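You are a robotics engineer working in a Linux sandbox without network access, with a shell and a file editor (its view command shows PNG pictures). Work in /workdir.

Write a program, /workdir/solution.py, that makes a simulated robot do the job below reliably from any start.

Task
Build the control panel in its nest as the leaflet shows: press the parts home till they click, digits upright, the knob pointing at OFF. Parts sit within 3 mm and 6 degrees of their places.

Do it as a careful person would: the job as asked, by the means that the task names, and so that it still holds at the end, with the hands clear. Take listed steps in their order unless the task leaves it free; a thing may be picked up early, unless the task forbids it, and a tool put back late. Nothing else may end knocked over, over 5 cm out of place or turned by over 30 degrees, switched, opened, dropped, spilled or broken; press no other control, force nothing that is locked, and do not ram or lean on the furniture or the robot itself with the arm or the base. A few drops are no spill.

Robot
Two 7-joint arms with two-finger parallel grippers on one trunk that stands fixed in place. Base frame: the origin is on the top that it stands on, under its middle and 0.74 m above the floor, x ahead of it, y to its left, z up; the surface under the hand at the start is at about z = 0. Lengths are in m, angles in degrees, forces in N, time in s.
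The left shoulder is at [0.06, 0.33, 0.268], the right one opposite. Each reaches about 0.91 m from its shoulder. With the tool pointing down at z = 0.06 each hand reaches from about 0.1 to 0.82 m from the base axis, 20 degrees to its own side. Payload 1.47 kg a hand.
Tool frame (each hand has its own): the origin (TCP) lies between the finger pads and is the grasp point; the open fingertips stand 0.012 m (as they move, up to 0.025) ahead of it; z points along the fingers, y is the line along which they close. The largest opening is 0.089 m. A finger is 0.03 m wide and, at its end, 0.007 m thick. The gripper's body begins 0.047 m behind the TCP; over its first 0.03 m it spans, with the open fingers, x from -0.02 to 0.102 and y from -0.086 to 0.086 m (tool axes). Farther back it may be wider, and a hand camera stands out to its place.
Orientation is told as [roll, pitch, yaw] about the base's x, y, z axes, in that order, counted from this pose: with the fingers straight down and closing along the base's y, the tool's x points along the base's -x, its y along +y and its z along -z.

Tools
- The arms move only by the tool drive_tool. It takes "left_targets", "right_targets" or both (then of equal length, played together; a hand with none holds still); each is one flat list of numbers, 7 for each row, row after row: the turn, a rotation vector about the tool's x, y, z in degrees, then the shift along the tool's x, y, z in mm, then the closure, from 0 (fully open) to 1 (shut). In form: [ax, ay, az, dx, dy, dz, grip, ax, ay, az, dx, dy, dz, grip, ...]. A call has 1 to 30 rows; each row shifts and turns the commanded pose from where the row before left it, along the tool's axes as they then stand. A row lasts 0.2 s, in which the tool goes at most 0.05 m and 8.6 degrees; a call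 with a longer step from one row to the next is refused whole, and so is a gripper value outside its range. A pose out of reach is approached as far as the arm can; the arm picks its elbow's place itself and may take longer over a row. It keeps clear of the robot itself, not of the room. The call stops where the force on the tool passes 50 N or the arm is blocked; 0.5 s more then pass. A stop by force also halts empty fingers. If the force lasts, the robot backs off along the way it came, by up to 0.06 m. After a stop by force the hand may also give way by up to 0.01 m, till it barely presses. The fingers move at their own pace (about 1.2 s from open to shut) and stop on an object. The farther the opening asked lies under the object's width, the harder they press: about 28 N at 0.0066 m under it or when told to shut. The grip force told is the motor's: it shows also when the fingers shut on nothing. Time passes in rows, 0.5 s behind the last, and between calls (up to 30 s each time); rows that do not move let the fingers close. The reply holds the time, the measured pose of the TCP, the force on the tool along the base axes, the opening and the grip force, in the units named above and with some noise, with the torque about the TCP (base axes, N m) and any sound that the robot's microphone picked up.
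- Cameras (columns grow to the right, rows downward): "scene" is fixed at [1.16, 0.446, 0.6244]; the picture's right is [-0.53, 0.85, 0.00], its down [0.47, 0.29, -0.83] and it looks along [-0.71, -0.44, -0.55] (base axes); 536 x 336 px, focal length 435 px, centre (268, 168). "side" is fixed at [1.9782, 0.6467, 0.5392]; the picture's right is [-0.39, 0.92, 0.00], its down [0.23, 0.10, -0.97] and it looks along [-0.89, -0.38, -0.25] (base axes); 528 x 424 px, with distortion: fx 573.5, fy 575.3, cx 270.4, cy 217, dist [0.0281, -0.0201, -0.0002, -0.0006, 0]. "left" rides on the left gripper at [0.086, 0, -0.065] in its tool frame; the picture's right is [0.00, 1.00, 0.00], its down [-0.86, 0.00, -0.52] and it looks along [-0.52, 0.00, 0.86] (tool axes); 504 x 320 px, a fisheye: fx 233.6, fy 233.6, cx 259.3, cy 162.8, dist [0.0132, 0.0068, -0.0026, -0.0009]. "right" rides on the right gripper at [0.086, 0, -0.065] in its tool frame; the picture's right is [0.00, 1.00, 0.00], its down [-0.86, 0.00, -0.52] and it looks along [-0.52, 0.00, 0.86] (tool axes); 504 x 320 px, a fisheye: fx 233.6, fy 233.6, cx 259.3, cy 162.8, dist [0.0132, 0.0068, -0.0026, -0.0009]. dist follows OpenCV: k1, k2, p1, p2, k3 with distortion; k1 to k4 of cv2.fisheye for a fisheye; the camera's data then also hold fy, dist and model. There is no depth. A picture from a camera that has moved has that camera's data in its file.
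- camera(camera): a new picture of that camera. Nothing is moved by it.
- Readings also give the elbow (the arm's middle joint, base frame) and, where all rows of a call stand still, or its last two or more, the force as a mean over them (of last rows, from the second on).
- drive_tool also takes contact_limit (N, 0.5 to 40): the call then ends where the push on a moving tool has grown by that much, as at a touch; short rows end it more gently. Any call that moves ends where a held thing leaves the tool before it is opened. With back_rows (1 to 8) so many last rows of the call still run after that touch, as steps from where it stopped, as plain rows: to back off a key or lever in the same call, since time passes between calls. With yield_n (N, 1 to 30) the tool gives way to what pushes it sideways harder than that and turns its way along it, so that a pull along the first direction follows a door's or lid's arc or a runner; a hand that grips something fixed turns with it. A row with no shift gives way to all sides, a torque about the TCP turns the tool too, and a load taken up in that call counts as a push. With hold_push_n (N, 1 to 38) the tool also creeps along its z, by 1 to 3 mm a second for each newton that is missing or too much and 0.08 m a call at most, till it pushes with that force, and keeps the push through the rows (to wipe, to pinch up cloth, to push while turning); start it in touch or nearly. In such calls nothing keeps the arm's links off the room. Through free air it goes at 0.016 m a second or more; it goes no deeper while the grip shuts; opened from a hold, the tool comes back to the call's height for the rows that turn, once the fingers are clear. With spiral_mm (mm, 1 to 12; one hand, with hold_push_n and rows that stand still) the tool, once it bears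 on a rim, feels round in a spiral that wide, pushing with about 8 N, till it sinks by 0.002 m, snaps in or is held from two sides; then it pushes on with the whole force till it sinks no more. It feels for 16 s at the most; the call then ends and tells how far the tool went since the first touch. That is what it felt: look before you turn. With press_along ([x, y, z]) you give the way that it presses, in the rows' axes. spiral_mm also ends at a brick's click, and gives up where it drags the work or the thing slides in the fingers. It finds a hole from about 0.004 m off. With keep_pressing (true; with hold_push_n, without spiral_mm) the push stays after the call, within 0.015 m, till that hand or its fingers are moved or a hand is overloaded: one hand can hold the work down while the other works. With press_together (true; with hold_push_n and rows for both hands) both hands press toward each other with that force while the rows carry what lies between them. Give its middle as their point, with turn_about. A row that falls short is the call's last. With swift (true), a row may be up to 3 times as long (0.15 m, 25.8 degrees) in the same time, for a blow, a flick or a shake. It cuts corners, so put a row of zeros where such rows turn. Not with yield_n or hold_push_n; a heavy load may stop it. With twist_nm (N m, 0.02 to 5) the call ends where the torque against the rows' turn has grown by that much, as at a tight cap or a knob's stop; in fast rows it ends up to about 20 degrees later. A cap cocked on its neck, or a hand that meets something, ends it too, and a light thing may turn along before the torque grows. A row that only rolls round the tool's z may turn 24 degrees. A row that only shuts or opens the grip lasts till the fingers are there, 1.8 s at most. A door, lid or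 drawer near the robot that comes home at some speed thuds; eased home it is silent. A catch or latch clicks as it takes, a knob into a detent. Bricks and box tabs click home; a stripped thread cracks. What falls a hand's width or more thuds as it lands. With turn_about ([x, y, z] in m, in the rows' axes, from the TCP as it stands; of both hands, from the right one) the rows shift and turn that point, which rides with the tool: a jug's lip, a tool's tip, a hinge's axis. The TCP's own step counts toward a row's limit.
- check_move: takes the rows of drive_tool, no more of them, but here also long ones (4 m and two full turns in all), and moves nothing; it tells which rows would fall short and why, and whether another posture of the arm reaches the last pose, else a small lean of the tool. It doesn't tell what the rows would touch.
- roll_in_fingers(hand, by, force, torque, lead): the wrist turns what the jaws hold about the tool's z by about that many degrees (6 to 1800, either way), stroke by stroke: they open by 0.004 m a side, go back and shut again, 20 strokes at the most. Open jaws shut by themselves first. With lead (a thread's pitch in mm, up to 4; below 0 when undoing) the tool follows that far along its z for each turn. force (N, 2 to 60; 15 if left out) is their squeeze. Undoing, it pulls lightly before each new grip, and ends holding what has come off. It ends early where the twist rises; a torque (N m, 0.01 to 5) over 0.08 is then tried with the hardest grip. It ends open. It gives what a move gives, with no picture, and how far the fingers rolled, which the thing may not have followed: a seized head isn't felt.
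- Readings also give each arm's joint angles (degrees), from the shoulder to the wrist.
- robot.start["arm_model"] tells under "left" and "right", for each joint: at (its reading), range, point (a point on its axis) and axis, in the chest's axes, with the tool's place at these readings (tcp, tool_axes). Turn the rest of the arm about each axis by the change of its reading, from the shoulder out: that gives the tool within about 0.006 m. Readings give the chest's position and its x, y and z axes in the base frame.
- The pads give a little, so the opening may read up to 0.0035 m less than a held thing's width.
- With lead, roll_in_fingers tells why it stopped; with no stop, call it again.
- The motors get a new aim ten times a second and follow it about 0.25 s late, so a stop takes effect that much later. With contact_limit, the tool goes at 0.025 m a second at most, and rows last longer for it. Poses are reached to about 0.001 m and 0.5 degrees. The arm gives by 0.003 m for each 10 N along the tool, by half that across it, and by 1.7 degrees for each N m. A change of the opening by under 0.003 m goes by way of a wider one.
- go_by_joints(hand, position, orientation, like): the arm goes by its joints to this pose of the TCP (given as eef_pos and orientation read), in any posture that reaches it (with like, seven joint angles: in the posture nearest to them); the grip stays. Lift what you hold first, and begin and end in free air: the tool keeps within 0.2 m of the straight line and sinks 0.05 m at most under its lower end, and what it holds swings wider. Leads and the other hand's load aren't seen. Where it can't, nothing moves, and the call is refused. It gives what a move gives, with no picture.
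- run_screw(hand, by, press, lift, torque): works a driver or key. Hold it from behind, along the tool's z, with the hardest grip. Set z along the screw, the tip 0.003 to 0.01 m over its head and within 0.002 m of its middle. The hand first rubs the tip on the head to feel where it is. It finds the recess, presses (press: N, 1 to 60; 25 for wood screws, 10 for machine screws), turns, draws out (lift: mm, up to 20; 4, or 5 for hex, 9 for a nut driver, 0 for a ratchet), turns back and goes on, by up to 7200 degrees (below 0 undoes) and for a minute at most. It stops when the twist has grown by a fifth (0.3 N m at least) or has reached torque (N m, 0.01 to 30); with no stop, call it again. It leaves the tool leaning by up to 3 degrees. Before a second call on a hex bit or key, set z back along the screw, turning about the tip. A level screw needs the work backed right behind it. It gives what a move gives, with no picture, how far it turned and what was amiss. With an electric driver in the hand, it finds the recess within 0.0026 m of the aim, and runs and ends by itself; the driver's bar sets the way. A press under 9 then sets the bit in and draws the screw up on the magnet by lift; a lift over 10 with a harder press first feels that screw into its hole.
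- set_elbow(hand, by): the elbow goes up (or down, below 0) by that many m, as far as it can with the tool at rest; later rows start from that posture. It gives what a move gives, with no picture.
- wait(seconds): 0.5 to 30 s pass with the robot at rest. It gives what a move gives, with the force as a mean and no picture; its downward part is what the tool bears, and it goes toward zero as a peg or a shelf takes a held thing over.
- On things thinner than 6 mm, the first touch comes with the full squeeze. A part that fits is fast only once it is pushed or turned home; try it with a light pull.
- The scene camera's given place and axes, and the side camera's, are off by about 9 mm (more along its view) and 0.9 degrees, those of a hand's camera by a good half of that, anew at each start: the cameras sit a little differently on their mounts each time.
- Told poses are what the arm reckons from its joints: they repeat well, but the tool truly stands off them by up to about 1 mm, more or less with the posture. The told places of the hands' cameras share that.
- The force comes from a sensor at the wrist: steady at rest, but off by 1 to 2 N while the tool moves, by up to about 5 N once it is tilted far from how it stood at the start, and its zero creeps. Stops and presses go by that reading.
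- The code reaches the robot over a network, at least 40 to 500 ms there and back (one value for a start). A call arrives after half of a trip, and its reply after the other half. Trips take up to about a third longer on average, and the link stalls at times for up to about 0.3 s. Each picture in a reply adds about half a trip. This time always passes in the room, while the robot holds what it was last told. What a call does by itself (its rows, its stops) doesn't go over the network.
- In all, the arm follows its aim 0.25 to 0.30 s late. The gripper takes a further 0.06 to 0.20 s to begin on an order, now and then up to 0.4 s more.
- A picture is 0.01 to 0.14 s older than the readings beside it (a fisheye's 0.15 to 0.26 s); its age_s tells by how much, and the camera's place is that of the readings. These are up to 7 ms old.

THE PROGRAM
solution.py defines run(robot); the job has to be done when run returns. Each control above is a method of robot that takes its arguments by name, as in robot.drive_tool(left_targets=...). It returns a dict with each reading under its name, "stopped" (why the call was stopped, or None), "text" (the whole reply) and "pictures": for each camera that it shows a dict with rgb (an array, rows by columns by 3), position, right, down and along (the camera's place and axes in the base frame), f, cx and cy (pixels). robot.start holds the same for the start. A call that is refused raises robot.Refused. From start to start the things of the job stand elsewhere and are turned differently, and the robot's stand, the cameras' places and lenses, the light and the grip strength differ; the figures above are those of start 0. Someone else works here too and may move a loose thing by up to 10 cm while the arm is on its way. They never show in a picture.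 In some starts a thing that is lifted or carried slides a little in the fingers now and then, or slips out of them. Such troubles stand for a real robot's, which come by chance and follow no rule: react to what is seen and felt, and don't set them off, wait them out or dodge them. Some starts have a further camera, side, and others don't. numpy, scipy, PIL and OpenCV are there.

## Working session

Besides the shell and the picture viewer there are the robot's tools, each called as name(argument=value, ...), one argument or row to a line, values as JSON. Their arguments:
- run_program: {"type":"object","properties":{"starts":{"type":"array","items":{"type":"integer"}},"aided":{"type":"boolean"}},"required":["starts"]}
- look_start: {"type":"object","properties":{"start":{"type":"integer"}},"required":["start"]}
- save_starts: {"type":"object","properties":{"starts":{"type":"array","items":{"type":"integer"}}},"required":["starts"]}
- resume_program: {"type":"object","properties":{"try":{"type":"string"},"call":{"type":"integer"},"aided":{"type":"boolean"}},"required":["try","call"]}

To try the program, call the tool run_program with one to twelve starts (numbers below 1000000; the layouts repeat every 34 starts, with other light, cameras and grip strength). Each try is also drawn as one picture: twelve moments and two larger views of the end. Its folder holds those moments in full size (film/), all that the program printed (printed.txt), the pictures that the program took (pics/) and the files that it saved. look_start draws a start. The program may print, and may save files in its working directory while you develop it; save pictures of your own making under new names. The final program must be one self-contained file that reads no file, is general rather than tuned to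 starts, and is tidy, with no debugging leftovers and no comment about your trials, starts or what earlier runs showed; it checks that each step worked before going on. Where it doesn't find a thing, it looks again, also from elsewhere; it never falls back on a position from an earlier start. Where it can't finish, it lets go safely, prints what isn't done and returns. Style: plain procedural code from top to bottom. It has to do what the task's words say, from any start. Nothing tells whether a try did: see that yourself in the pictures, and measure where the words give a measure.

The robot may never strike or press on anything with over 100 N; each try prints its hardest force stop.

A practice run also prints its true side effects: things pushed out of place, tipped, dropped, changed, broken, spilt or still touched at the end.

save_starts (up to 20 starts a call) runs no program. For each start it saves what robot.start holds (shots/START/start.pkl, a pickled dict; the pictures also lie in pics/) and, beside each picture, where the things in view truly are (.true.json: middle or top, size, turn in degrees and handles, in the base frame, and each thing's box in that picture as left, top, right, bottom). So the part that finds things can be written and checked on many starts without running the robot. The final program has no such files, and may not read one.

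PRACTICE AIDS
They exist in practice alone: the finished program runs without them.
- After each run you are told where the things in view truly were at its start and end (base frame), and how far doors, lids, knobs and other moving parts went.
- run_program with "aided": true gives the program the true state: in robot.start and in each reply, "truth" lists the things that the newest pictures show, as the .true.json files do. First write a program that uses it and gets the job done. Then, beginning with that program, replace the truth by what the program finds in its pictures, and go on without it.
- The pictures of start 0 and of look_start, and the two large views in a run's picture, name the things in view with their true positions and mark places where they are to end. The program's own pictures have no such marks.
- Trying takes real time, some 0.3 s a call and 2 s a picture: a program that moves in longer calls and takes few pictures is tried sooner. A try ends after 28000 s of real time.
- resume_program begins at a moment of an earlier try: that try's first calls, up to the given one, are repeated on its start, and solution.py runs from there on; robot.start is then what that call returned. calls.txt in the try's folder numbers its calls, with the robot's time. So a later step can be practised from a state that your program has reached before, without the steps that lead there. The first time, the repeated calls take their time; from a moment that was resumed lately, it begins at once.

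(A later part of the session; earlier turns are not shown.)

```bash
cd /workdir; ls; wc -l src/*; cat tmp/mk.sh
```

```text
old
pics
runs
shots
solution.py
src
start0
tmp
   20 src/00_head.py
  139 src/10_geometry.py
  100 src/20_parts.py
   73 src/30_arms.py
   19 src/35_gripper.py
   70 src/37_room.py
  227 src/40_vision.py
  173 src/50_finding.py
  173 src/60_moves.py
  194 src/70_survey.py
  163 src/75_grips.py
  259 src/80_handling.py
   55 src/xbase.py
 1665 total
#!/bin/bash
cat src/[0-9]*.py src/xbase.py $1 > solution.py
python -c "import solution"
```

```bash
cd /workdir; cat src/00_head.py src/10_geometry.py src/20_parts.py src/30_arms.py src/35_gripper.py
```

```text
"""Builds the control panel in its nest, step by step as the leaflet shows.

Lengths are in mm and angles in degrees. A pose is a 4 x 4 matrix in the base frame.
"""
from contextlib import suppress
from functools import lru_cache
from heapq import heappop, heappush
from itertools import islice, product
from types import SimpleNamespace

import cv2
import numpy as np
from numpy.linalg import inv, norm
from scipy.spatial.transform import Rotation

# The robot, its newest readings and all that is known of the bench.
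job = SimpleNamespace()
dice = np.random.default_rng(1)


# ------------------------------------------------------------------ geometry

def pose_of(position=(0.0, 0.0, 0.0), rotation=np.eye(3)):
    pose = np.zeros(np.shape(position)[:-1] + (4, 4))
    pose[..., :3, :3], pose[..., :3, 3], pose[..., 3, 3] = rotation[..., :3, :3], position, 1
    return pose


def turn(axes, degrees):
    return pose_of(rotation=Rotation.from_euler(axes, degrees, degrees=True).as_matrix())


def shift(x=0.0, y=0.0, z=0.0):
    return pose_of((x, y, z))


def carry(pose, points):
    """Points of a pose's own frame, in the frame that the pose is given in."""
    return np.asarray(points) @ pose[:3, :3].T + pose[:3, 3]


def local(pose, points):
    return (np.asarray(points) - pose[:3, 3]) @ pose[:3, :3]


def nudged(pose, step):
    """The pose shifted by step[:3] and turned on the spot by the rotation vector step[3:]."""
    return pose_of(pose[..., :3, 3] + step[..., :3], Rotation.from_rotvec(step[..., 3:]).as_matrix() @ pose[..., :3, :3])


def difference(a, b):
    """The step that takes pose a to pose b."""
    return np.r_[b[:3, 3] - a[:3, 3], Rotation.from_matrix(b[:3, :3] @ a[:3, :3].T).as_rotvec()]


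def yaw_of(pose):
    return np.degrees(np.arctan2(pose[1, 0], pose[0, 0]))


def tilt_of(pose):
    return np.degrees(np.arccos(np.clip(pose[2, 2], -1, 1)))


def is_tipped(pose):
    return tilt_of(pose) > 40


def wrapped(degrees, period=360.0):
    return (degrees + period / 2) % period - period / 2


def unit(vectors):
    return vectors / (norm(vectors, axis=-1, keepdims=True) + 1e-12)


def box(x, y, length, width, bottom, top):
    """A solid is (is it round, centre, half sizes), upright in its thing's frame."""
    return False, np.array([x, y, (bottom + top) / 2]), np.array([length, width, top - bottom]) / 2


def drum(x, y, diameter, bottom, top):
    return (True,) + box(x, y, diameter, diameter, bottom, top)[1:]


def gap_to(solids, points):
    """Signed distance from each point to the nearest of the solids."""
    is_round, centre, half = (np.array(values).T[..., None] for values in zip(*solids))
    x, y, z = np.abs(points.reshape(-1, 3).T[:, None] - centre)
    over = np.array([np.where(is_round, np.sqrt(x * x + y * y), x), np.where(is_round, 0, y), z]) - half
    return (np.sqrt((np.maximum(over, 0) ** 2).sum(0)) + np.minimum(over.max(0), 0)).min(0).reshape(points.shape[:-1])


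def normals_at(solids, points):
    return unit(gap_to(solids, points[:, None] + 1e-3 * np.eye(3)) - gap_to(solids, points)[:, None])


def free_share(solids, eye, points, grow):
    """What share of the way from the eye to each point lies before the solids, grown by so much."""
    ray = points - eye + 1e-7
    share = np.ones(ray.shape[:-1])
    for is_round, centre, half in solids:
        start, half, enter, leave = eye - centre, half + grow, 0, share
        if is_round:
            square = ray[..., 0] ** 2 + ray[..., 1] ** 2
            along = ray[..., 0] * start[..., 0] + ray[..., 1] * start[..., 1]
            root = np.sqrt(np.maximum(along ** 2 - square * ((start[..., :2] ** 2).sum(-1) - half[0] ** 2), 0))
            enter, leave = np.maximum((-along - root) / square, 0), np.minimum((-along + root) / square, share)
        for axis in range(2 * is_round, 3):
            middle, span = -start[..., axis] / ray[..., axis], half[axis] / np.abs(ray[..., axis])
            enter, leave = np.maximum(enter, middle - span), np.minimum(leave, middle + span)
        share = np.where(enter < leave, enter, share)
    return share


def hidden_by(solids, eye, points, grow):
    return free_share(solids, eye, points, grow) < 1


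def edges_of(solids, spacing):
    """Points along the solids' edges, and the edges' directions there. A flat solid is one outline."""
    points, directions = [], []
    for is_round, centre, half in solids:
        levels = (-half[2], half[2]) if half[2] else (0.0,)
        if is_round:
            angle = np.linspace(0, 2 * np.pi, max(8, int(2 * np.pi * half[0] / spacing)), endpoint=False)
            for z in levels:
                points.append(centre + np.c_[half[0] * np.cos(angle), half[0] * np.sin(angle), 0 * angle + z])
                directions.append(np.c_[-np.sin(angle), np.cos(angle), 0 * angle])
            continue
        for axis in range(3 if half[2] > 2 else 2):
            count = max(3, int(2 * half[axis] / spacing))
            spans = [(-half[0], half[0]), (-half[1], half[1]), levels]
            spans[axis] = np.linspace(-half[axis], half[axis], 2 * count + 1)[1::2]
            points.append(centre + np.array(list(product(*spans))))
            directions.append(np.tile(np.eye(3)[axis], (len(points[-1]), 1)))
    return np.vstack(points), np.vstack(directions)


def flanks_of(solids, eye):
    """Points on the two lines where each round solid's wall turns away from the eye."""
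    points = [np.zeros((0, 3))]
    for is_round, centre, half in solids:
        away = eye[:2] - centre[:2]
        if is_round and half[2] > 2 and norm(away) > 2 * half[0]:
            heights = np.linspace(-half[2], half[2], int(1.3 * half[2]) + 2)[1:-1]
            for side in (-1, 1):
                angle = np.arctan2(away[1], away[0]) + side * np.arccos(half[0] / norm(away))
                points.append([centre + (half[0] * np.cos(angle), half[0] * np.sin(angle), z) for z in heights])
    return np.vstack(points)


def skin_of(solids, middle, size):
    """Points strewn over the surface of solids that fill a box of this middle and size, and the normals there."""
    points = middle + size * dice.uniform(-0.5, 0.5, (4000, 3))
    points = points[gap_to(solids, points) < 0][:300 if size[0] > 100 else 120]
    outward = normals_at(solids, points)
    return points - gap_to(solids, points)[:, None] * outward, outward


# ------------------------------------------------------------------ the things on the bench
# A thing's frame has its origin under its middle. Seen from the panel's front, x is to the right.

# Means and spreads of the logarithms of green, red / green and blue / green, counted from the table's.
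COLOURS = {
    "table": ((-0.1, 0.01, -0.02), (0.3, 0.035, 0.055)),
    "pale": ((0.15, -0.07, 0.16), (0.3, 0.05, 0.07)),
    "dark": ((-0.95, -0.06, 0.13), (0.35, 0.09, 0.16)),
    "green": ((-0.4, -0.6, -0.2), (0.5, 0.25, 0.15)),
    "cyan": ((0.0, -0.45, 0.24), (0.4, 0.13, 0.08)),
    "blue": ((-0.7, -0.25, 0.56), (0.5, 0.16, 0.18)),
    "red": ((-0.7, 0.8, 0.05), (0.6, 0.27, 0.2)),
}


def kind_of(period, **paint):
    """A kind of thing from its solids, grouped by colour. Flat solids are marks on the others.

    The period is the turn after which it looks the same, 0 for a round thing.
    """
    shapes = [shape for group in paint.values() for shape in group]
    solids = [shape for shape in shapes if shape[2][2]]
    corners = np.array([centre + sign * half for _, centre, half in solids for sign in (-1, 1)])
    size, middle = np.ptp(corners, axis=0), (corners.min(0) + corners.max(0)) / 2
    skin, outward = skin_of(solids, middle, size)
    colours = np.full(len(skin), -1)
    for colour, group in paint.items():
        colours[gap_to(group, skin) < 0.1] = list(COLOURS).index(colour) if colour in COLOURS else -1
    return SimpleNamespace(solids=solids, marks=[shape for shape in shapes if not shape[2][2]],
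                           size=size, middle=middle, period=period, large=size[0] > 100,
                           edges=edges_of(shapes, max(size.max() / 120, 3.0 if size[0] > 100 else 1.5)),
                           skin=skin[colours >= 0], outward=outward[colours >= 0], colours=colours[colours >= 0])


def thing_at(name, pose, kind=None):
    return SimpleNamespace(name=name, pose=pose, kind=kind or KINDS[name], views=[], seated=False)


def middle_of(thing):
    return carry(thing.pose, thing.kind.middle)


def button(diameter):
    return [drum(0, 0, diameter, 7, 18), drum(0, 0, 8.6, 0, 7)]


BUTTON_XS = (-24, 2, 28, 54, 80, 118, -120)
KINDS = {
    "nest": kind_of(360, pale=[box(0, -5, 349, 113, 0, 12)],
                    dark=[box(x, 0, 8.4, 59.2, 12, 21.2) for x in (-149.8, 149.8)]
                    + [box(x, y, 38.2, 7.9, 12, 21.2) for x in (-134.9, 134.9) for y in (-33.55, 33.55)]
                    + [drum(x, y, 10, 12.4, 12.4) for x in (-166, 166) for y in (43, -53)]),
    "leaflet": kind_of(360, pale=[box(0, 150, 450, 310, -5, 5)]),
    "tray": kind_of(180, dark=[box(0, 0, 150, 70, 0, 12.5)]),
    "rack": kind_of(180, dark=[box(x, 0, 12, 68, 0, 15) for x in (-97, 97)] + [box(0, 0, 182, 16, 0, 3)]),
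    "housing": kind_of(180, dark=[box(0, y, 290, 3, 0, 30) for y in (-27.5, 27.5)]
                       + [box(x, 0, 3, 52, 0, 30) for x in (-143.5, 143.5)] + [box(0, 0, 284, 52, 0, 3)]),
    "board": kind_of(360, green=[box(0, 0, 283, 51, 0, 3)],
                     dark=[box(-118, 11, 20.8, 23, 3, 8.5), box(120, 11, 20.8, 23, 3, 8.5),
                           drum(88, 11, 19, 3, 8.5), box(40, 11, 49, 25, 3, 8.5)],
                     other=[box(-17.5, 8, 22, 20, 3, 20.5), drum(-72, 0, 20, 3, 21), drum(-72, 0, 6, 21, 41)]
                     + [drum(x, -16, 4, 7, 21.3) for x in BUTTON_XS]),
    "fascia": kind_of(360, pale=[box(0, 0, 290, 58, 6, 12)],
                      other=[drum(-72, 0, 42.6, 12, 12), box(40, 11, 44.6, 20.6, 12, 12)]
                      + [drum(x, -16, 9.3, 12, 12) for x in BUTTON_XS]),
    "buzzer": kind_of(0, dark=[drum(0, 0, 14, 0, 17)], other=[drum(0, 0, 4, 17, 17)]),
    "relay": kind_of(180, blue=[box(0, 0, 16, 18, 0, 17)], other=[box(0, 0, 11.5, 12.5, 17, 17)]),
    "display": kind_of(360, pale=[box(0, 0, 44, 20, 0, 20)], dark=[box(0, 0, 41, 17, 20, 20)]),
    "ring": kind_of(0, cyan=[drum(0, 0, 42, 0, 26)], other=[drum(0, 0, 21, 26, 26)]),
    "grey button": kind_of(0, pale=button(14)),
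    "green button": kind_of(0, green=button(15)),
    "red button": kind_of(0, red=button(14)),
    "window": kind_of(180, dark=[box(0, 0, 50, 26, 4, 11)], other=[box(0, 0, 44, 20, 0, 4), box(0, 0, 42.7, 19, 11, 11)]),
    "knob": kind_of(360, pale=[drum(0, 0, 35, 0, 20)], other=[box(0, 10.5, 2.5, 13, 20, 20)]),
}

# Where the parts belong in the nest's frame, in the order of the leaflet.
SEATS = [(name, shift(x, y, z)) for name, x, y, z in (
    ("housing", 0, 0, 12), ("board", 0, 0, 19.2),
    ("buzzer", 88, 11, 24), ("relay", 120, 11, 24), ("relay", -118, 11, 24),
    ("display", 40, 11, 24), ("ring", -72, 0, 22.2), ("fascia", 0, 0, 36),
    *[("grey button", x, -16, 40.5) for x in BUTTON_XS[:5]],
    ("green button", 118, -16, 40.5), ("red button", -120, -16, 40.5),
    ("window", 40, 11, 44), ("knob", -72, 0, 49))]
PARTS = [name for name, _ in SEATS]
SMALL_PARTS = [name for name in dict.fromkeys(PARTS) if not KINDS[name].large]
LARGE_THINGS = ("board", "nest", "fascia", "housing", "tray")
PERCHED = ("board", "fascia")
TINTS = {"buzzer": (1, 0, -1), "knob": (1, -1, 0)}
SILENT = ("housing", "board", "ring")
GAUDY = ("relay", "ring", "green button", "red button")


def rests_of(kind):
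    """The poses in which a thing can lie with its middle above the origin, upright first."""
    tips = [(0, 0), (90, 0), (180, 0)] + [(0, 90)] * (not kind.solids[0][0])
    return [shift(z=np.abs(turn("xy", tip)[2, :3]) @ kind.size / 2) @ turn("xy", tip) @ pose_of(-kind.middle)
            for tip in tips[:1 if kind.large else None]]


# ------------------------------------------------------------------ the arms

SIDE = {"left": 1, "right": -1}
OTHER = {"left": "right", "right": "left"}
SHOULDER = {hand: np.array([60.0, 330.0 * side, 267.9]) for hand, side in SIDE.items()}
SIGNS = {hand: np.array([-side, 1] * 3 + [-side]) for hand, side in SIDE.items()}
LINKS = np.array([(0, 0, 0), (0, 0, 0), (0, 0, 293), (52.5, 0, 0), (-77.5, 0, 342.5), (0, 0, 0), (-76, 0, 97)])
FLANGE = shift(z=149.8) @ turn("z", 180)
JOINT_RANGE = np.array([(-175, -116, -175, -3, -175, -95, -175), (175, 118, 175, 181, 175, 178, 175)])
DOWN = turn("y", 180)
WIDEST = 88.8
CAMERA = shift(86.3, 0, -65) @ turn("zy", (90, -31.15))


def link_poses(hand, joints):
    """For each row of joint angles the poses of the seven links and, last, of the tool."""
    angles = np.radians(np.atleast_2d(joints) * SIGNS[hand])
    pose, poses = pose_of(SHOULDER[hand]), []
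    for index, link in enumerate(LINKS):
        a, b = (2, 0) if index % 2 else (0, 1)
        step = np.tile(pose_of(link), (len(angles), 1, 1))
        step[:, a, a] = step[:, b, b] = np.cos(angles[:, index])
        step[:, b, a] = np.sin(angles[:, index])
        step[:, a, b] = -step[:, b, a]
        pose = pose @ step
        poses.append(pose)
    return np.stack(poses + [pose @ FLANGE], 1)


def in_range(joints, margin):
    return np.all((joints > JOINT_RANGE[0] + margin) & (joints < JOINT_RANGE[1] - margin), -1)


def awkwardness(joints):
    """Least with the elbow straight above the line from shoulder to wrist and no joint near its end."""
    return ((joints[..., 2] / 60) ** 2 + (joints[..., 4] / 90) ** 2 + np.maximum(joints[..., 3] - 160, 0) / 8
            + np.maximum(np.abs(joints[..., 6]) - 150, 0) / 10 + np.maximum(45 - joints[..., 3], 0) / 15)


def postures(hand, tool):
    """Joint angles that put the tool at this pose, the easiest first. The wrist's place round the tool is free."""
    swing = np.radians([0] + [side * angle for angle in (5, 12, 20, 30, 45, 60, 80, 100) for side in (1, -1)])[:, None]
    z7 = tool[:3, 2]
    behind = tool[:3, 3] - (FLANGE[2, 3] + LINKS[6, 2]) * z7 - SHOULDER[hand]
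    inward = unit(np.cross((-behind[1], behind[0], 0), z7))
    x6 = np.cos(swing) * inward + np.sin(swing) * np.cross(z7, inward)
    y6 = np.cross(z7, x6)
    wrist = behind - LINKS[6, 0] * x6
    upper, fore = LINKS[2, 2] + 1j * LINKS[3, 0], LINKS[4, 2] + 1j * LINKS[4, 0]
    bend = ((wrist ** 2).sum(1) - abs(upper) ** 2 - abs(fore) ** 2) / (2 * abs(upper * fore))
    q4 = np.arccos(np.clip(bend, -1, 1)) + np.angle(upper / fore)
    lean = np.angle(fore + upper * np.exp(-1j * q4))[:, None]
    line = unit(wrist)
    along = (y6 * line).sum(1, keepdims=True)
    across = unit(y6 - along * line)
    share = -along / np.tan(lean) / np.sqrt(1 - along ** 2 + 1e-12)
    aside = share * across + np.sqrt(np.maximum(1 - share ** 2, 0)) * np.cross(line, across)
    z4, x4 = np.cos(lean) * line + np.sin(lean) * aside, np.sin(lean) * line - np.cos(lean) * aside
    y4 = np.cross(z4, x4)
    z3 = np.cos(q4)[:, None] * z4 - np.sin(q4)[:, None] * x4
    x3 = np.cross(y4, z3)
    q3 = np.arctan(-y4[:, 2] / (x3[:, 2] + 1e-9))
    y2 = np.sin(q3)[:, None] * x3 + np.cos(q3)[:, None] * y4
    q1 = np.arctan2(-y2[:, 0], y2[:, 1])
    q2 = np.arctan2(z3[:, 0] * np.cos(q1) + z3[:, 1] * np.sin(q1), z3[:, 2])
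    q5 = np.arctan2(-(y6 * x4).sum(1), (y6 * y4).sum(1))
    q6 = np.arctan2(np.cross(y6, z4) @ z7, z4 @ z7)
    q7 = np.arctan2(-y6 @ tool[:3, 0], -x6 @ tool[:3, 0])
    joints = np.degrees(np.c_[q1, q2, q3, q4, q5, q6, q7]) * SIGNS[hand]
    joints = joints[(np.abs(bend) < 0.998) & (np.abs(share[:, 0]) < 1) & in_range(joints, 4)]
    return joints[np.argsort(awkwardness(joints))]


def finger_tip(opening):
    """How far the fingertips stand ahead of the TCP."""
    return np.sqrt(55 ** 2 - (35.5 - (WIDEST - opening) / 2) ** 2) - 30


@lru_cache
def gripper_kind(opening):
    """Fingers, links, body and camera in the tool's frame."""
    tip = finger_tip(opening)
    finger = [(30, 0, 7, 43, 0), (16, 7, 12, 43, 7), (20, 0, 22, 55, 38), (24, 0, 36, 72, 52)]
    return kind_of(360, dark=[box(0, side * (opening + inner + outer) / 2, width, outer - inner, tip - back, tip - front)
                              for width, inner, outer, back, front in finger for side in (-1, 1)]
                   + [box(0, 0, 44, 104, -110, -46), box(-9, 0, 100, 108, -150, -69), box(72, 0, 82, 36, -104, -51)])


def gripper_at(tool, opening):
    return thing_at("gripper", tool, gripper_kind(round(opening)))
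```

```bash
cd /workdir; cat src/37_room.py src/40_vision.py
```

```text
# ------------------------------------------------------------------ room to move

# Balls that wrap the right arm: link, centre in that link's frame, radius. The left arm is its mirror image.
BALLS = np.array([
    (1, 0, 75, 0, 54), (1, 0, 72, 60, 48), (1, 0, 45, 125, 50), (1, 0, 10, 180, 48), (1, 0, 0, 235, 46),
    (2, 25, 0, -25, 54), (3, 0, 0, 0, 56), (3, 0, -65, 0, 52), (3, -35, -62, 45, 44), (3, -62, -40, 105, 44),
    (3, -77, -8, 165, 42), (4, 0, -5, -120, 42), (4, 0, -40, -65, 42), (4, 0, -48, 0, 44), (5, 0, 15, 0, 44),
    (5, -76, 0, 0, 48), (5, -76, 0, 55, 46), (6, 0, 0, 15, 50)])
KINDS["column"] = kind_of(360, other=[drum(0, 0, 128, 0, 12), drum(0, 0, 104, 12, 325), box(-70, 0, 64, 56, 0, 60)])
KINDS["pole foot"] = kind_of(360, other=[drum(0, 0, 102, 0, 42), drum(0, 0, 78, 42, 86), box(-16, 0, 192, 48, 86, 108)])
KINDS["pole"] = kind_of(0, other=[drum(0, 0, 40, 0, 700)])
STAND = [("column", shift(60, 330)), ("column", shift(60, -330)), ("pole foot", shift()),
         ("pole", shift(-5, 0, 108) @ turn("y", -13))]
KINDS["wall and meter"] = kind_of(360, other=[box(0, 555, 2400, 100, 0, 900), box(-440, 370, 220, 290, 0, 110)])
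PARKED = {hand: postures(hand, shift(280, 330 * side, 430) @ turn("z", 180) @ DOWN)[0] for hand, side in SIDE.items()}
IDLE_ARM = {hand: thing_at("arm", np.eye(4), kind_of(360, other=[
    box(-50, -290 * side, 350, 200, 200, 560), box(90, -350 * side, 620, 220, 400, 740)])) for hand, side in SIDE.items()}
# The robot keeps its hands this far from its own columns.
KEEP_OUT = thing_at("column", np.eye(4), kind_of(360, other=[
    drum(60, y, *sizes) for y in (-330, 330) for sizes in ((144, 26, 325), (158, 42, 100))]))
AMPLE = 20.0


def gap_between(a, b, gap=AMPLE):
    """The gap between two things, as far as it is less than the given one."""
    into = inv(b.pose) @ a.pose
    pairs = (a.kind, b.kind, into), (b.kind, a.kind, inv(into))
    if all((np.abs(carry(pose, one.middle) - other.middle) < (np.abs(pose[:3, :3]) @ one.size + other.size) / 2 + gap).all()
           for one, other, pose in pairs):
        for one, other, pose in pairs:
            points = carry(pose, np.vstack([one.edges[0], one.solids[0][1]]))
            points = points[(np.abs(points - other.middle) < other.size / 2 + gap).all(1)]
            gap = gap_to(other.solids, points).min(initial=gap)
    return gap


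def lowest_of(thing):
    return carry(thing.pose, thing.kind.edges[0])[:, 2].min()


def room_round(thing, others, gap=AMPLE):
    for other in others:
        gap = gap_between(thing, other, gap)
    return gap


def all_but(*things):
    return [other for other in job.things if not any(other is thing for thing in things)]


def balls_of(hand, joints):
    links = link_poses(hand, joints)[:, BALLS[:, 0]]
    return np.einsum("kbij,bj->kbi", links[..., :3, :3], BALLS[:, 1:4] * (1, -SIDE[hand], 1)) + links[..., :3, 3]


def arm_room(hand, joints):
    """For each row of joint angles the least gap between the arm and the table, the things and its own upper part."""
    balls, radii = balls_of(hand, joints), BALLS[:, 4]
    gaps = balls[..., 2].copy()
    for thing in job.things + [IDLE_ARM[hand]]:
        first = 4 if thing.name == "column" else 0
        if thing is not job.held[hand]:
            gaps[:, first:] = np.minimum(gaps[:, first:], gap_to(thing.kind.solids, local(thing.pose, balls[:, first:])))
    tools = inv(link_poses(hand, joints)[:, -1])
    own = gap_to(gripper_kind(88).solids[6:], np.einsum("kij,kbj->kbi", tools[:, :3, :3], balls) + tools[:, None, :3, 3])
    gaps[:, :13] = np.minimum(gaps[:, :13], own[:, :13])
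    folded = norm(balls[:, :4, None] - balls[:, None, 12:], axis=-1) - radii[:4, None] - radii[12:]
    return np.minimum((gaps - radii).min(1), folded.min((1, 2)))


# ------------------------------------------------------------------ seeing with the hand cameras

def told_pose(picture):
    axes = np.array([picture["right"], picture["down"], picture["along"]]).T
    return pose_of(1000 * np.array(picture["position"]), Rotation.from_matrix(axes).as_matrix())


def tones_of(rgb):
    red, green, blue = np.log(cv2.GaussianBlur(np.float32(rgb), None, 0.7) + 12).transpose(2, 0, 1)
    return np.dstack([green, red - green, blue - green])


def likeness(tones, mean, spread):
    return np.exp(-0.5 * (((tones - np.float32(mean)) / np.float32(spread)) ** 2).sum(-1, keepdims=True))


def table_tone(picture):
    """The commonest tone near beige."""
    tones, table = tones_of(picture["rgb"]), (5.1, 0.08, -0.2)
    for spread in (0.06, 0.04, 0.03, 0.02, 0.02, 0.02):
        weight = likeness(tones, table, (0.3, spread, spread))
        table = (weight * tones).sum((0, 1)) / weight.sum()
    return table


def colours_of(rgb, table):
    """For each pixel the chances of the colours, judged against the table round about."""
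    tones = tones_of(rgb)
    small = tones[2::4, 2::4]
    weight = likeness(small, table, (0.3, 0.025, 0.025))
    near = (cv2.GaussianBlur(weight * small, None, 5) + 0.02 * table) / (cv2.GaussianBlur(weight, None, 5) + 0.02)[..., None]
    tones -= cv2.resize(near, tones.shape[1::-1])
    tones[..., 0] = np.clip(tones[..., 0], -1.2, 0.4)
    odds = np.dstack([likeness(tones, mean, spread) for mean, spread in COLOURS.values()])
    return odds / (odds.sum(-1, keepdims=True) + np.float32(1e-4))


def view_of(hand, picture, tool, opening):
    """A picture with its colours and its field of edge directions (doubled angles, as complex numbers)."""
    rgb = np.float32(picture["rgb"])
    soft = cv2.GaussianBlur(np.sqrt(rgb + 10), None, 0.8)
    slope = cv2.Sobel(soft, -1, 1, 0) + 1j * cv2.Sobel(soft, -1, 0, 1)
    power = (np.abs(slope) ** 2).sum(-1)
    return SimpleNamespace(hand=hand, lens=picture, tool=tool, opening=opening, rgb=rgb, tones=tones_of(rgb),
                           field=np.complex64((slope ** 2).sum(-1) / (power + 3 + 4 * np.median(power))),
                           colours=colours_of(rgb, job.table[hand]))


def eye_of(view):
    return pose_of(job.offset[view.hand]) @ view.tool @ job.mount[view.hand]


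def fisheye(view, angle):
    return np.polyval([*view.lens["dist"][::-1], 1], angle ** 2)


def project(view, points):
    seen = local(eye_of(view), points)
    aside = np.hypot(seen[..., :1], seen[..., 1:2]) + 1e-9
    angle = np.minimum(np.arctan2(aside, seen[..., 2:]), 1.4)
    return seen[..., :2] * (view.lens["f"] * angle * fisheye(view, angle) / aside) + (view.lens["cx"], view.lens["cy"])


def sample(image, pixels):
    values = cv2.remap(image, pixels.reshape(len(pixels), -1, 2).astype(np.float32), None, cv2.INTER_CUBIC)
    return values.reshape(pixels.shape[:-1] + image.shape[2:])


def in_sight(view, points, others=()):
    """Which points the view shows, hidden neither by the fingers nor by the other things."""
    x, y = np.moveaxis(project(view, points), -1, 0)
    seen = ((x > 5) & (y > 5) & (x < view.rgb.shape[1] - 6) & (y < view.rgb.shape[0] - 6)
            & (np.hypot(x - view.lens["cx"], y - view.lens["cy"]) < view.lens["f"]))
    eye, tool, low = eye_of(view)[:3, 3], pose_of(job.offset[view.hand]) @ view.tool, seen & (y > view.lens["cy"] - 15)
    seen[low] = ~hidden_by(gripper_at(tool, view.opening).kind.solids[:9], local(tool, eye), local(tool, points[low]), 1)
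    centre = points.reshape(-1, 3).mean(0, keepdims=True)
    reach = np.abs(points - centre).max() * 1.5
    for other in others:
        hull, start = [(False, other.kind.middle, other.kind.size / 2)], local(other.pose, eye)
        if hidden_by(hull, start, local(other.pose, centre), reach)[0]:
            near = seen.copy()
            near[seen] = hidden_by(hull, start, local(other.pose, points[seen]), 0)
            seen[near] = ~hidden_by(other.kind.solids * bool(near.any()), start, local(other.pose, points[near]), -0.1)
    return seen


def agreement(kind, poses, views, others):
    """For each of these poses of a thing, how well the views show its colours and its edges (0 to 1)."""
    edges, directions = (values[::1 + len(values) // 250] for values in kind.edges)
    probes, count = np.vstack([kind.skin, edges]), len(kind.skin)
    points = probes @ poses[:, :3, :3].transpose(0, 2, 1) + poses[:, None, :3, 3]
    ahead = points[:, count:] + 0.1 * directions @ poses[:, :3, :3].transpose(0, 2, 1)
    hits, tries = np.zeros((2, len(poses), len(probes)))
    for view in views:
        seen = in_sight(view, points, others)
        seen &= ~hidden_by(kind.solids, (inv(poses) @ eye_of(view))[:, None, :3, 3], probes, -0.15)
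        pixels = project(view, points)
        along = (project(view, ahead) - pixels[:, count:]) @ (1, 1j) + 1e-9
        x, y = np.moveaxis(np.rint(pixels * seen[..., None]).astype(int), -1, 0)
        hits += seen * np.c_[view.colours[y[:, :count], x[:, :count], kind.colours],
                             -(view.field[y[:, count:], x[:, count:]] * along.conj() / along).real]
        tries += seen
    upward = np.c_[np.maximum(poses[:, 2, :3] @ kind.outward.T, 0.2), np.ones((len(poses), len(edges)))]
    return np.mean([hit.mean(1) / (tried.mean(1) + 0.03)
                    for hit, tried in zip(np.hsplit(upward * hits, [count]), np.hsplit(upward * tries, [count]))], 0)


def patch_of(view, thing):
    """The eye, points on the floor round and behind a small thing, the tones seen toward them, and what stands there."""
    eye, index = eye_of(view), np.arange(900)
    across = (norm(thing.kind.size) / 2 + 5) * np.sqrt(index / 900)[:, None] * np.c_[np.cos(2.4 * index), np.sin(2.4 * index)]
    disc = middle_of(thing) + across @ eye[:3, :2].T
    rays = disc[in_sight(view, disc, job.things) | (index == 0)] - eye[:3, 3]
    points = eye[:3, 3] + rays * (lowest_of(thing) + 1 - eye[2, 3]) / rays[:, 2:]
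    backdrops = [hit for other in job.things if (hit := ~in_sight(view, points, [other])).any()]
    tones = sample(view.tones, project(view, points)) * (1, 3, 3)
    return eye, points, tones - tones.mean(0), np.float32(backdrops + [np.ones(len(points))]).T


def unexplained(terms, tones):
    """What is left of the tones' contrast after the best sum of the terms is taken away."""
    across = np.swapaxes(terms, -1, -2)
    pull = across @ tones
    return (tones ** 2).sum() - (pull * np.linalg.solve(across @ terms + np.eye(terms.shape[-1]), pull)).sum((-1, -2))


def resemblance(kind, poses, patches):
    """For each pose the share of the patches' contrast that a thing's outline, shading and marks account for."""
    total, into = np.zeros(len(poses)), inv(poses)
    for eye, points, tones, backdrops in patches:
        start, ends = (into @ eye)[:, None, :3, 3], points @ poses[:, :3, :3] + into[:, None, :3, 3]
        share = free_share(kind.solids, start, ends, 0)
        hits, terms = (start + share[..., None] * (ends - start))[share < 1], np.zeros(share.shape + (6,))
        marked = gap_to(kind.marks, hits) < 0.1 if kind.marks else 0 * hits[:, 0]
        terms[..., 0] = np.exp(-np.abs(gap_to(kind.solids, ends)) / 5)
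        terms[share < 1] = np.c_[np.ones((len(hits), 2)) * (0, 1), normals_at(kind.solids, hits), marked]
        plain, left = unexplained(backdrops, tones), unexplained(np.dstack([terms, backdrops * (share[..., None] == 1)]), tones)
        total += (plain - left) / (plain + 1)
    return total / max(len(patches), 1)


def edge_errors(view, kind, pose, others, reach):
    """Edge points in sight, their pixels per mm across the edge, how far off the picture's edge is, and a weight."""
    eye = local(pose, eye_of(view)[:3, 3])
    flanks = flanks_of(kind.solids, eye)
    points = np.vstack([kind.edges[0], flanks])
    directions = np.vstack([kind.edges[1], np.tile((0, 0, 1), (len(flanks), 1))])
    seen = in_sight(view, carry(pose, points), others) & ~hidden_by(kind.solids, eye, points, -0.15)
    points, directions = carry(pose, points[seen]), directions[seen] @ pose[:3, :3].T
    if not len(points):
        return points, points, np.zeros(0), np.zeros(0)
    pixels = project(view, points)
    rates = 10 * (project(view, points[:, None] + 0.1 * np.eye(3)) - pixels[:, None])
    along = unit(np.einsum("ni,nij->nj", directions, rates))
    normals, steps = along[:, ::-1] * (1, -1), np.arange(-reach - 1, reach + 1.1, 0.5)
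    across = pixels[:, None] + normals[:, None] * steps[:, None]
    profile = sum(sample(view.rgb, across + k * along[:, None]) for k in (-1, 0, 1)) / 3
    slope = norm(profile[:, 2:] - profile[:, :-2], axis=-1)
    before, here, after = slope[:, :-2], slope[:, 1:-1], slope[:, 2:]
    merit = ((here >= after) & (here > before) & (here > 4)) * np.sqrt(here) * np.exp(-1.4 * (steps[2:-2] / reach) ** 2)
    best = np.arange(len(points)), merit.argmax(1)
    error = steps[2:-2][best[1]] + np.clip(
        0.25 * (before - after)[best] / np.minimum((before + after - 2 * here)[best], -1e-6), -0.5, 0.5)
    weight = (merit[best] > 0) * np.minimum(here[best] / 25, 1) / (1 + (error / (0.3 * reach)) ** 2)
    return points, np.einsum("nij,nj->ni", rates, normals), error, weight


FLAT = (20, 20, 0.001, 0.001, 0.001, 30)
FREE = (20, 20, 20, 30, 30, 30)


def fitted(kind, pose, views, others=(), slack=FLAT, axes=np.eye(4), reaches=(3, 2, 1.5, 1.5)):
    """The pose that lays a thing's edges on those of the pictures.

    Slack tells how far the given pose may be off, along and round the given axes.
    """
    both = np.kron(np.eye(2), axes[:3, :3])
    stiffness = both @ np.diag(1 / np.r_[slack[:3], np.radians(slack[3:])] ** 2) @ both.T
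    if not kind.period:
        stiffness[3:, 3:] += 1e6 * np.outer(pose[:3, 2], pose[:3, 2])
    given = pose
    for reach in reaches:
        matrix, pull = stiffness.copy(), stiffness @ difference(pose, given)
        for view in views:
            points, rates, error, weight = edge_errors(view, kind, pose, others, reach)
            rows = np.c_[rates, np.cross(points - pose[:3, 3], rates)]
            matrix += rows.T @ (rows * weight[:, None])
            pull += rows.T @ (weight * error)
        pose = nudged(pose, np.linalg.solve(matrix, pull))
    return pose


def along_stroke(pose, view):
    """A pose of the knob, turned so that its y axis runs along the stroke that the view shows on its top."""
    strips = np.array(list(product(np.arange(-2, 2.1, 0.1), np.arange(5.5, 16, 0.5), [20]))).reshape(41, -1, 3)

    def contrast(tried):
        return sum(sign * sample(view.tones, project(view, carry(tried, strips + (x, 0, 0))))[..., 0].sum(1)
                   for x, sign in ((-2.2, 1), (-0.5, -1), (0.5, -1), (2.2, 1))).max()
    return max((pose @ turn("z", yaw) for yaw in np.arange(-25, 25.1, 0.5)), key=contrast)


def calibrate(views, things, reaches):
    """Fits the cameras' mounts, the arms' small offsets and the given things to all views at once."""
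    first = {"left": 0, "right": 9}
    stiffness = np.r_[np.tile([1.0] * 6 + [100] * 3, 2),
                      np.ravel([[1, 1, 1e9, 1e12, 1e12, 1] if thing.name == "nest" else [1] * 6 for thing in things])]
    for reach in reaches:
        matrix, pull = np.diag(stiffness), np.zeros(len(stiffness))
        for hand, at in first.items():
            pull[at + 6:at + 9] = -100 * job.offset[hand]
        for (index, thing), view in product(enumerate(things), views):
            others = [other for other in things if other is not thing]
            points, rates, error, weight = edge_errors(view, thing.kind, thing.pose, others, reach)
            eye, rows, at = eye_of(view), np.zeros((len(points), len(pull))), first[view.hand]
            rows[:, at:at + 9] = -np.c_[rates @ eye[:3, :3], np.cross(points - eye[:3, 3], rates) @ eye[:3, :3], rates]
            rows[:, 18 + 6 * index:24 + 6 * index] = np.c_[rates, np.cross(points - thing.pose[:3, 3], rates)]
            matrix += rows.T @ (rows * weight[:, None])
            pull += rows.T @ (weight * error)
        step = np.linalg.solve(matrix, pull)
        for hand, at in first.items():
            job.mount[hand] = job.mount[hand] @ nudged(np.eye(4), step[at:at + 6])
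            job.offset[hand] = job.offset[hand] + step[at + 6:at + 9]
        for thing, change in zip(things, step[18:].reshape(-1, 6)):
            thing.pose = nudged(thing.pose, change)
```

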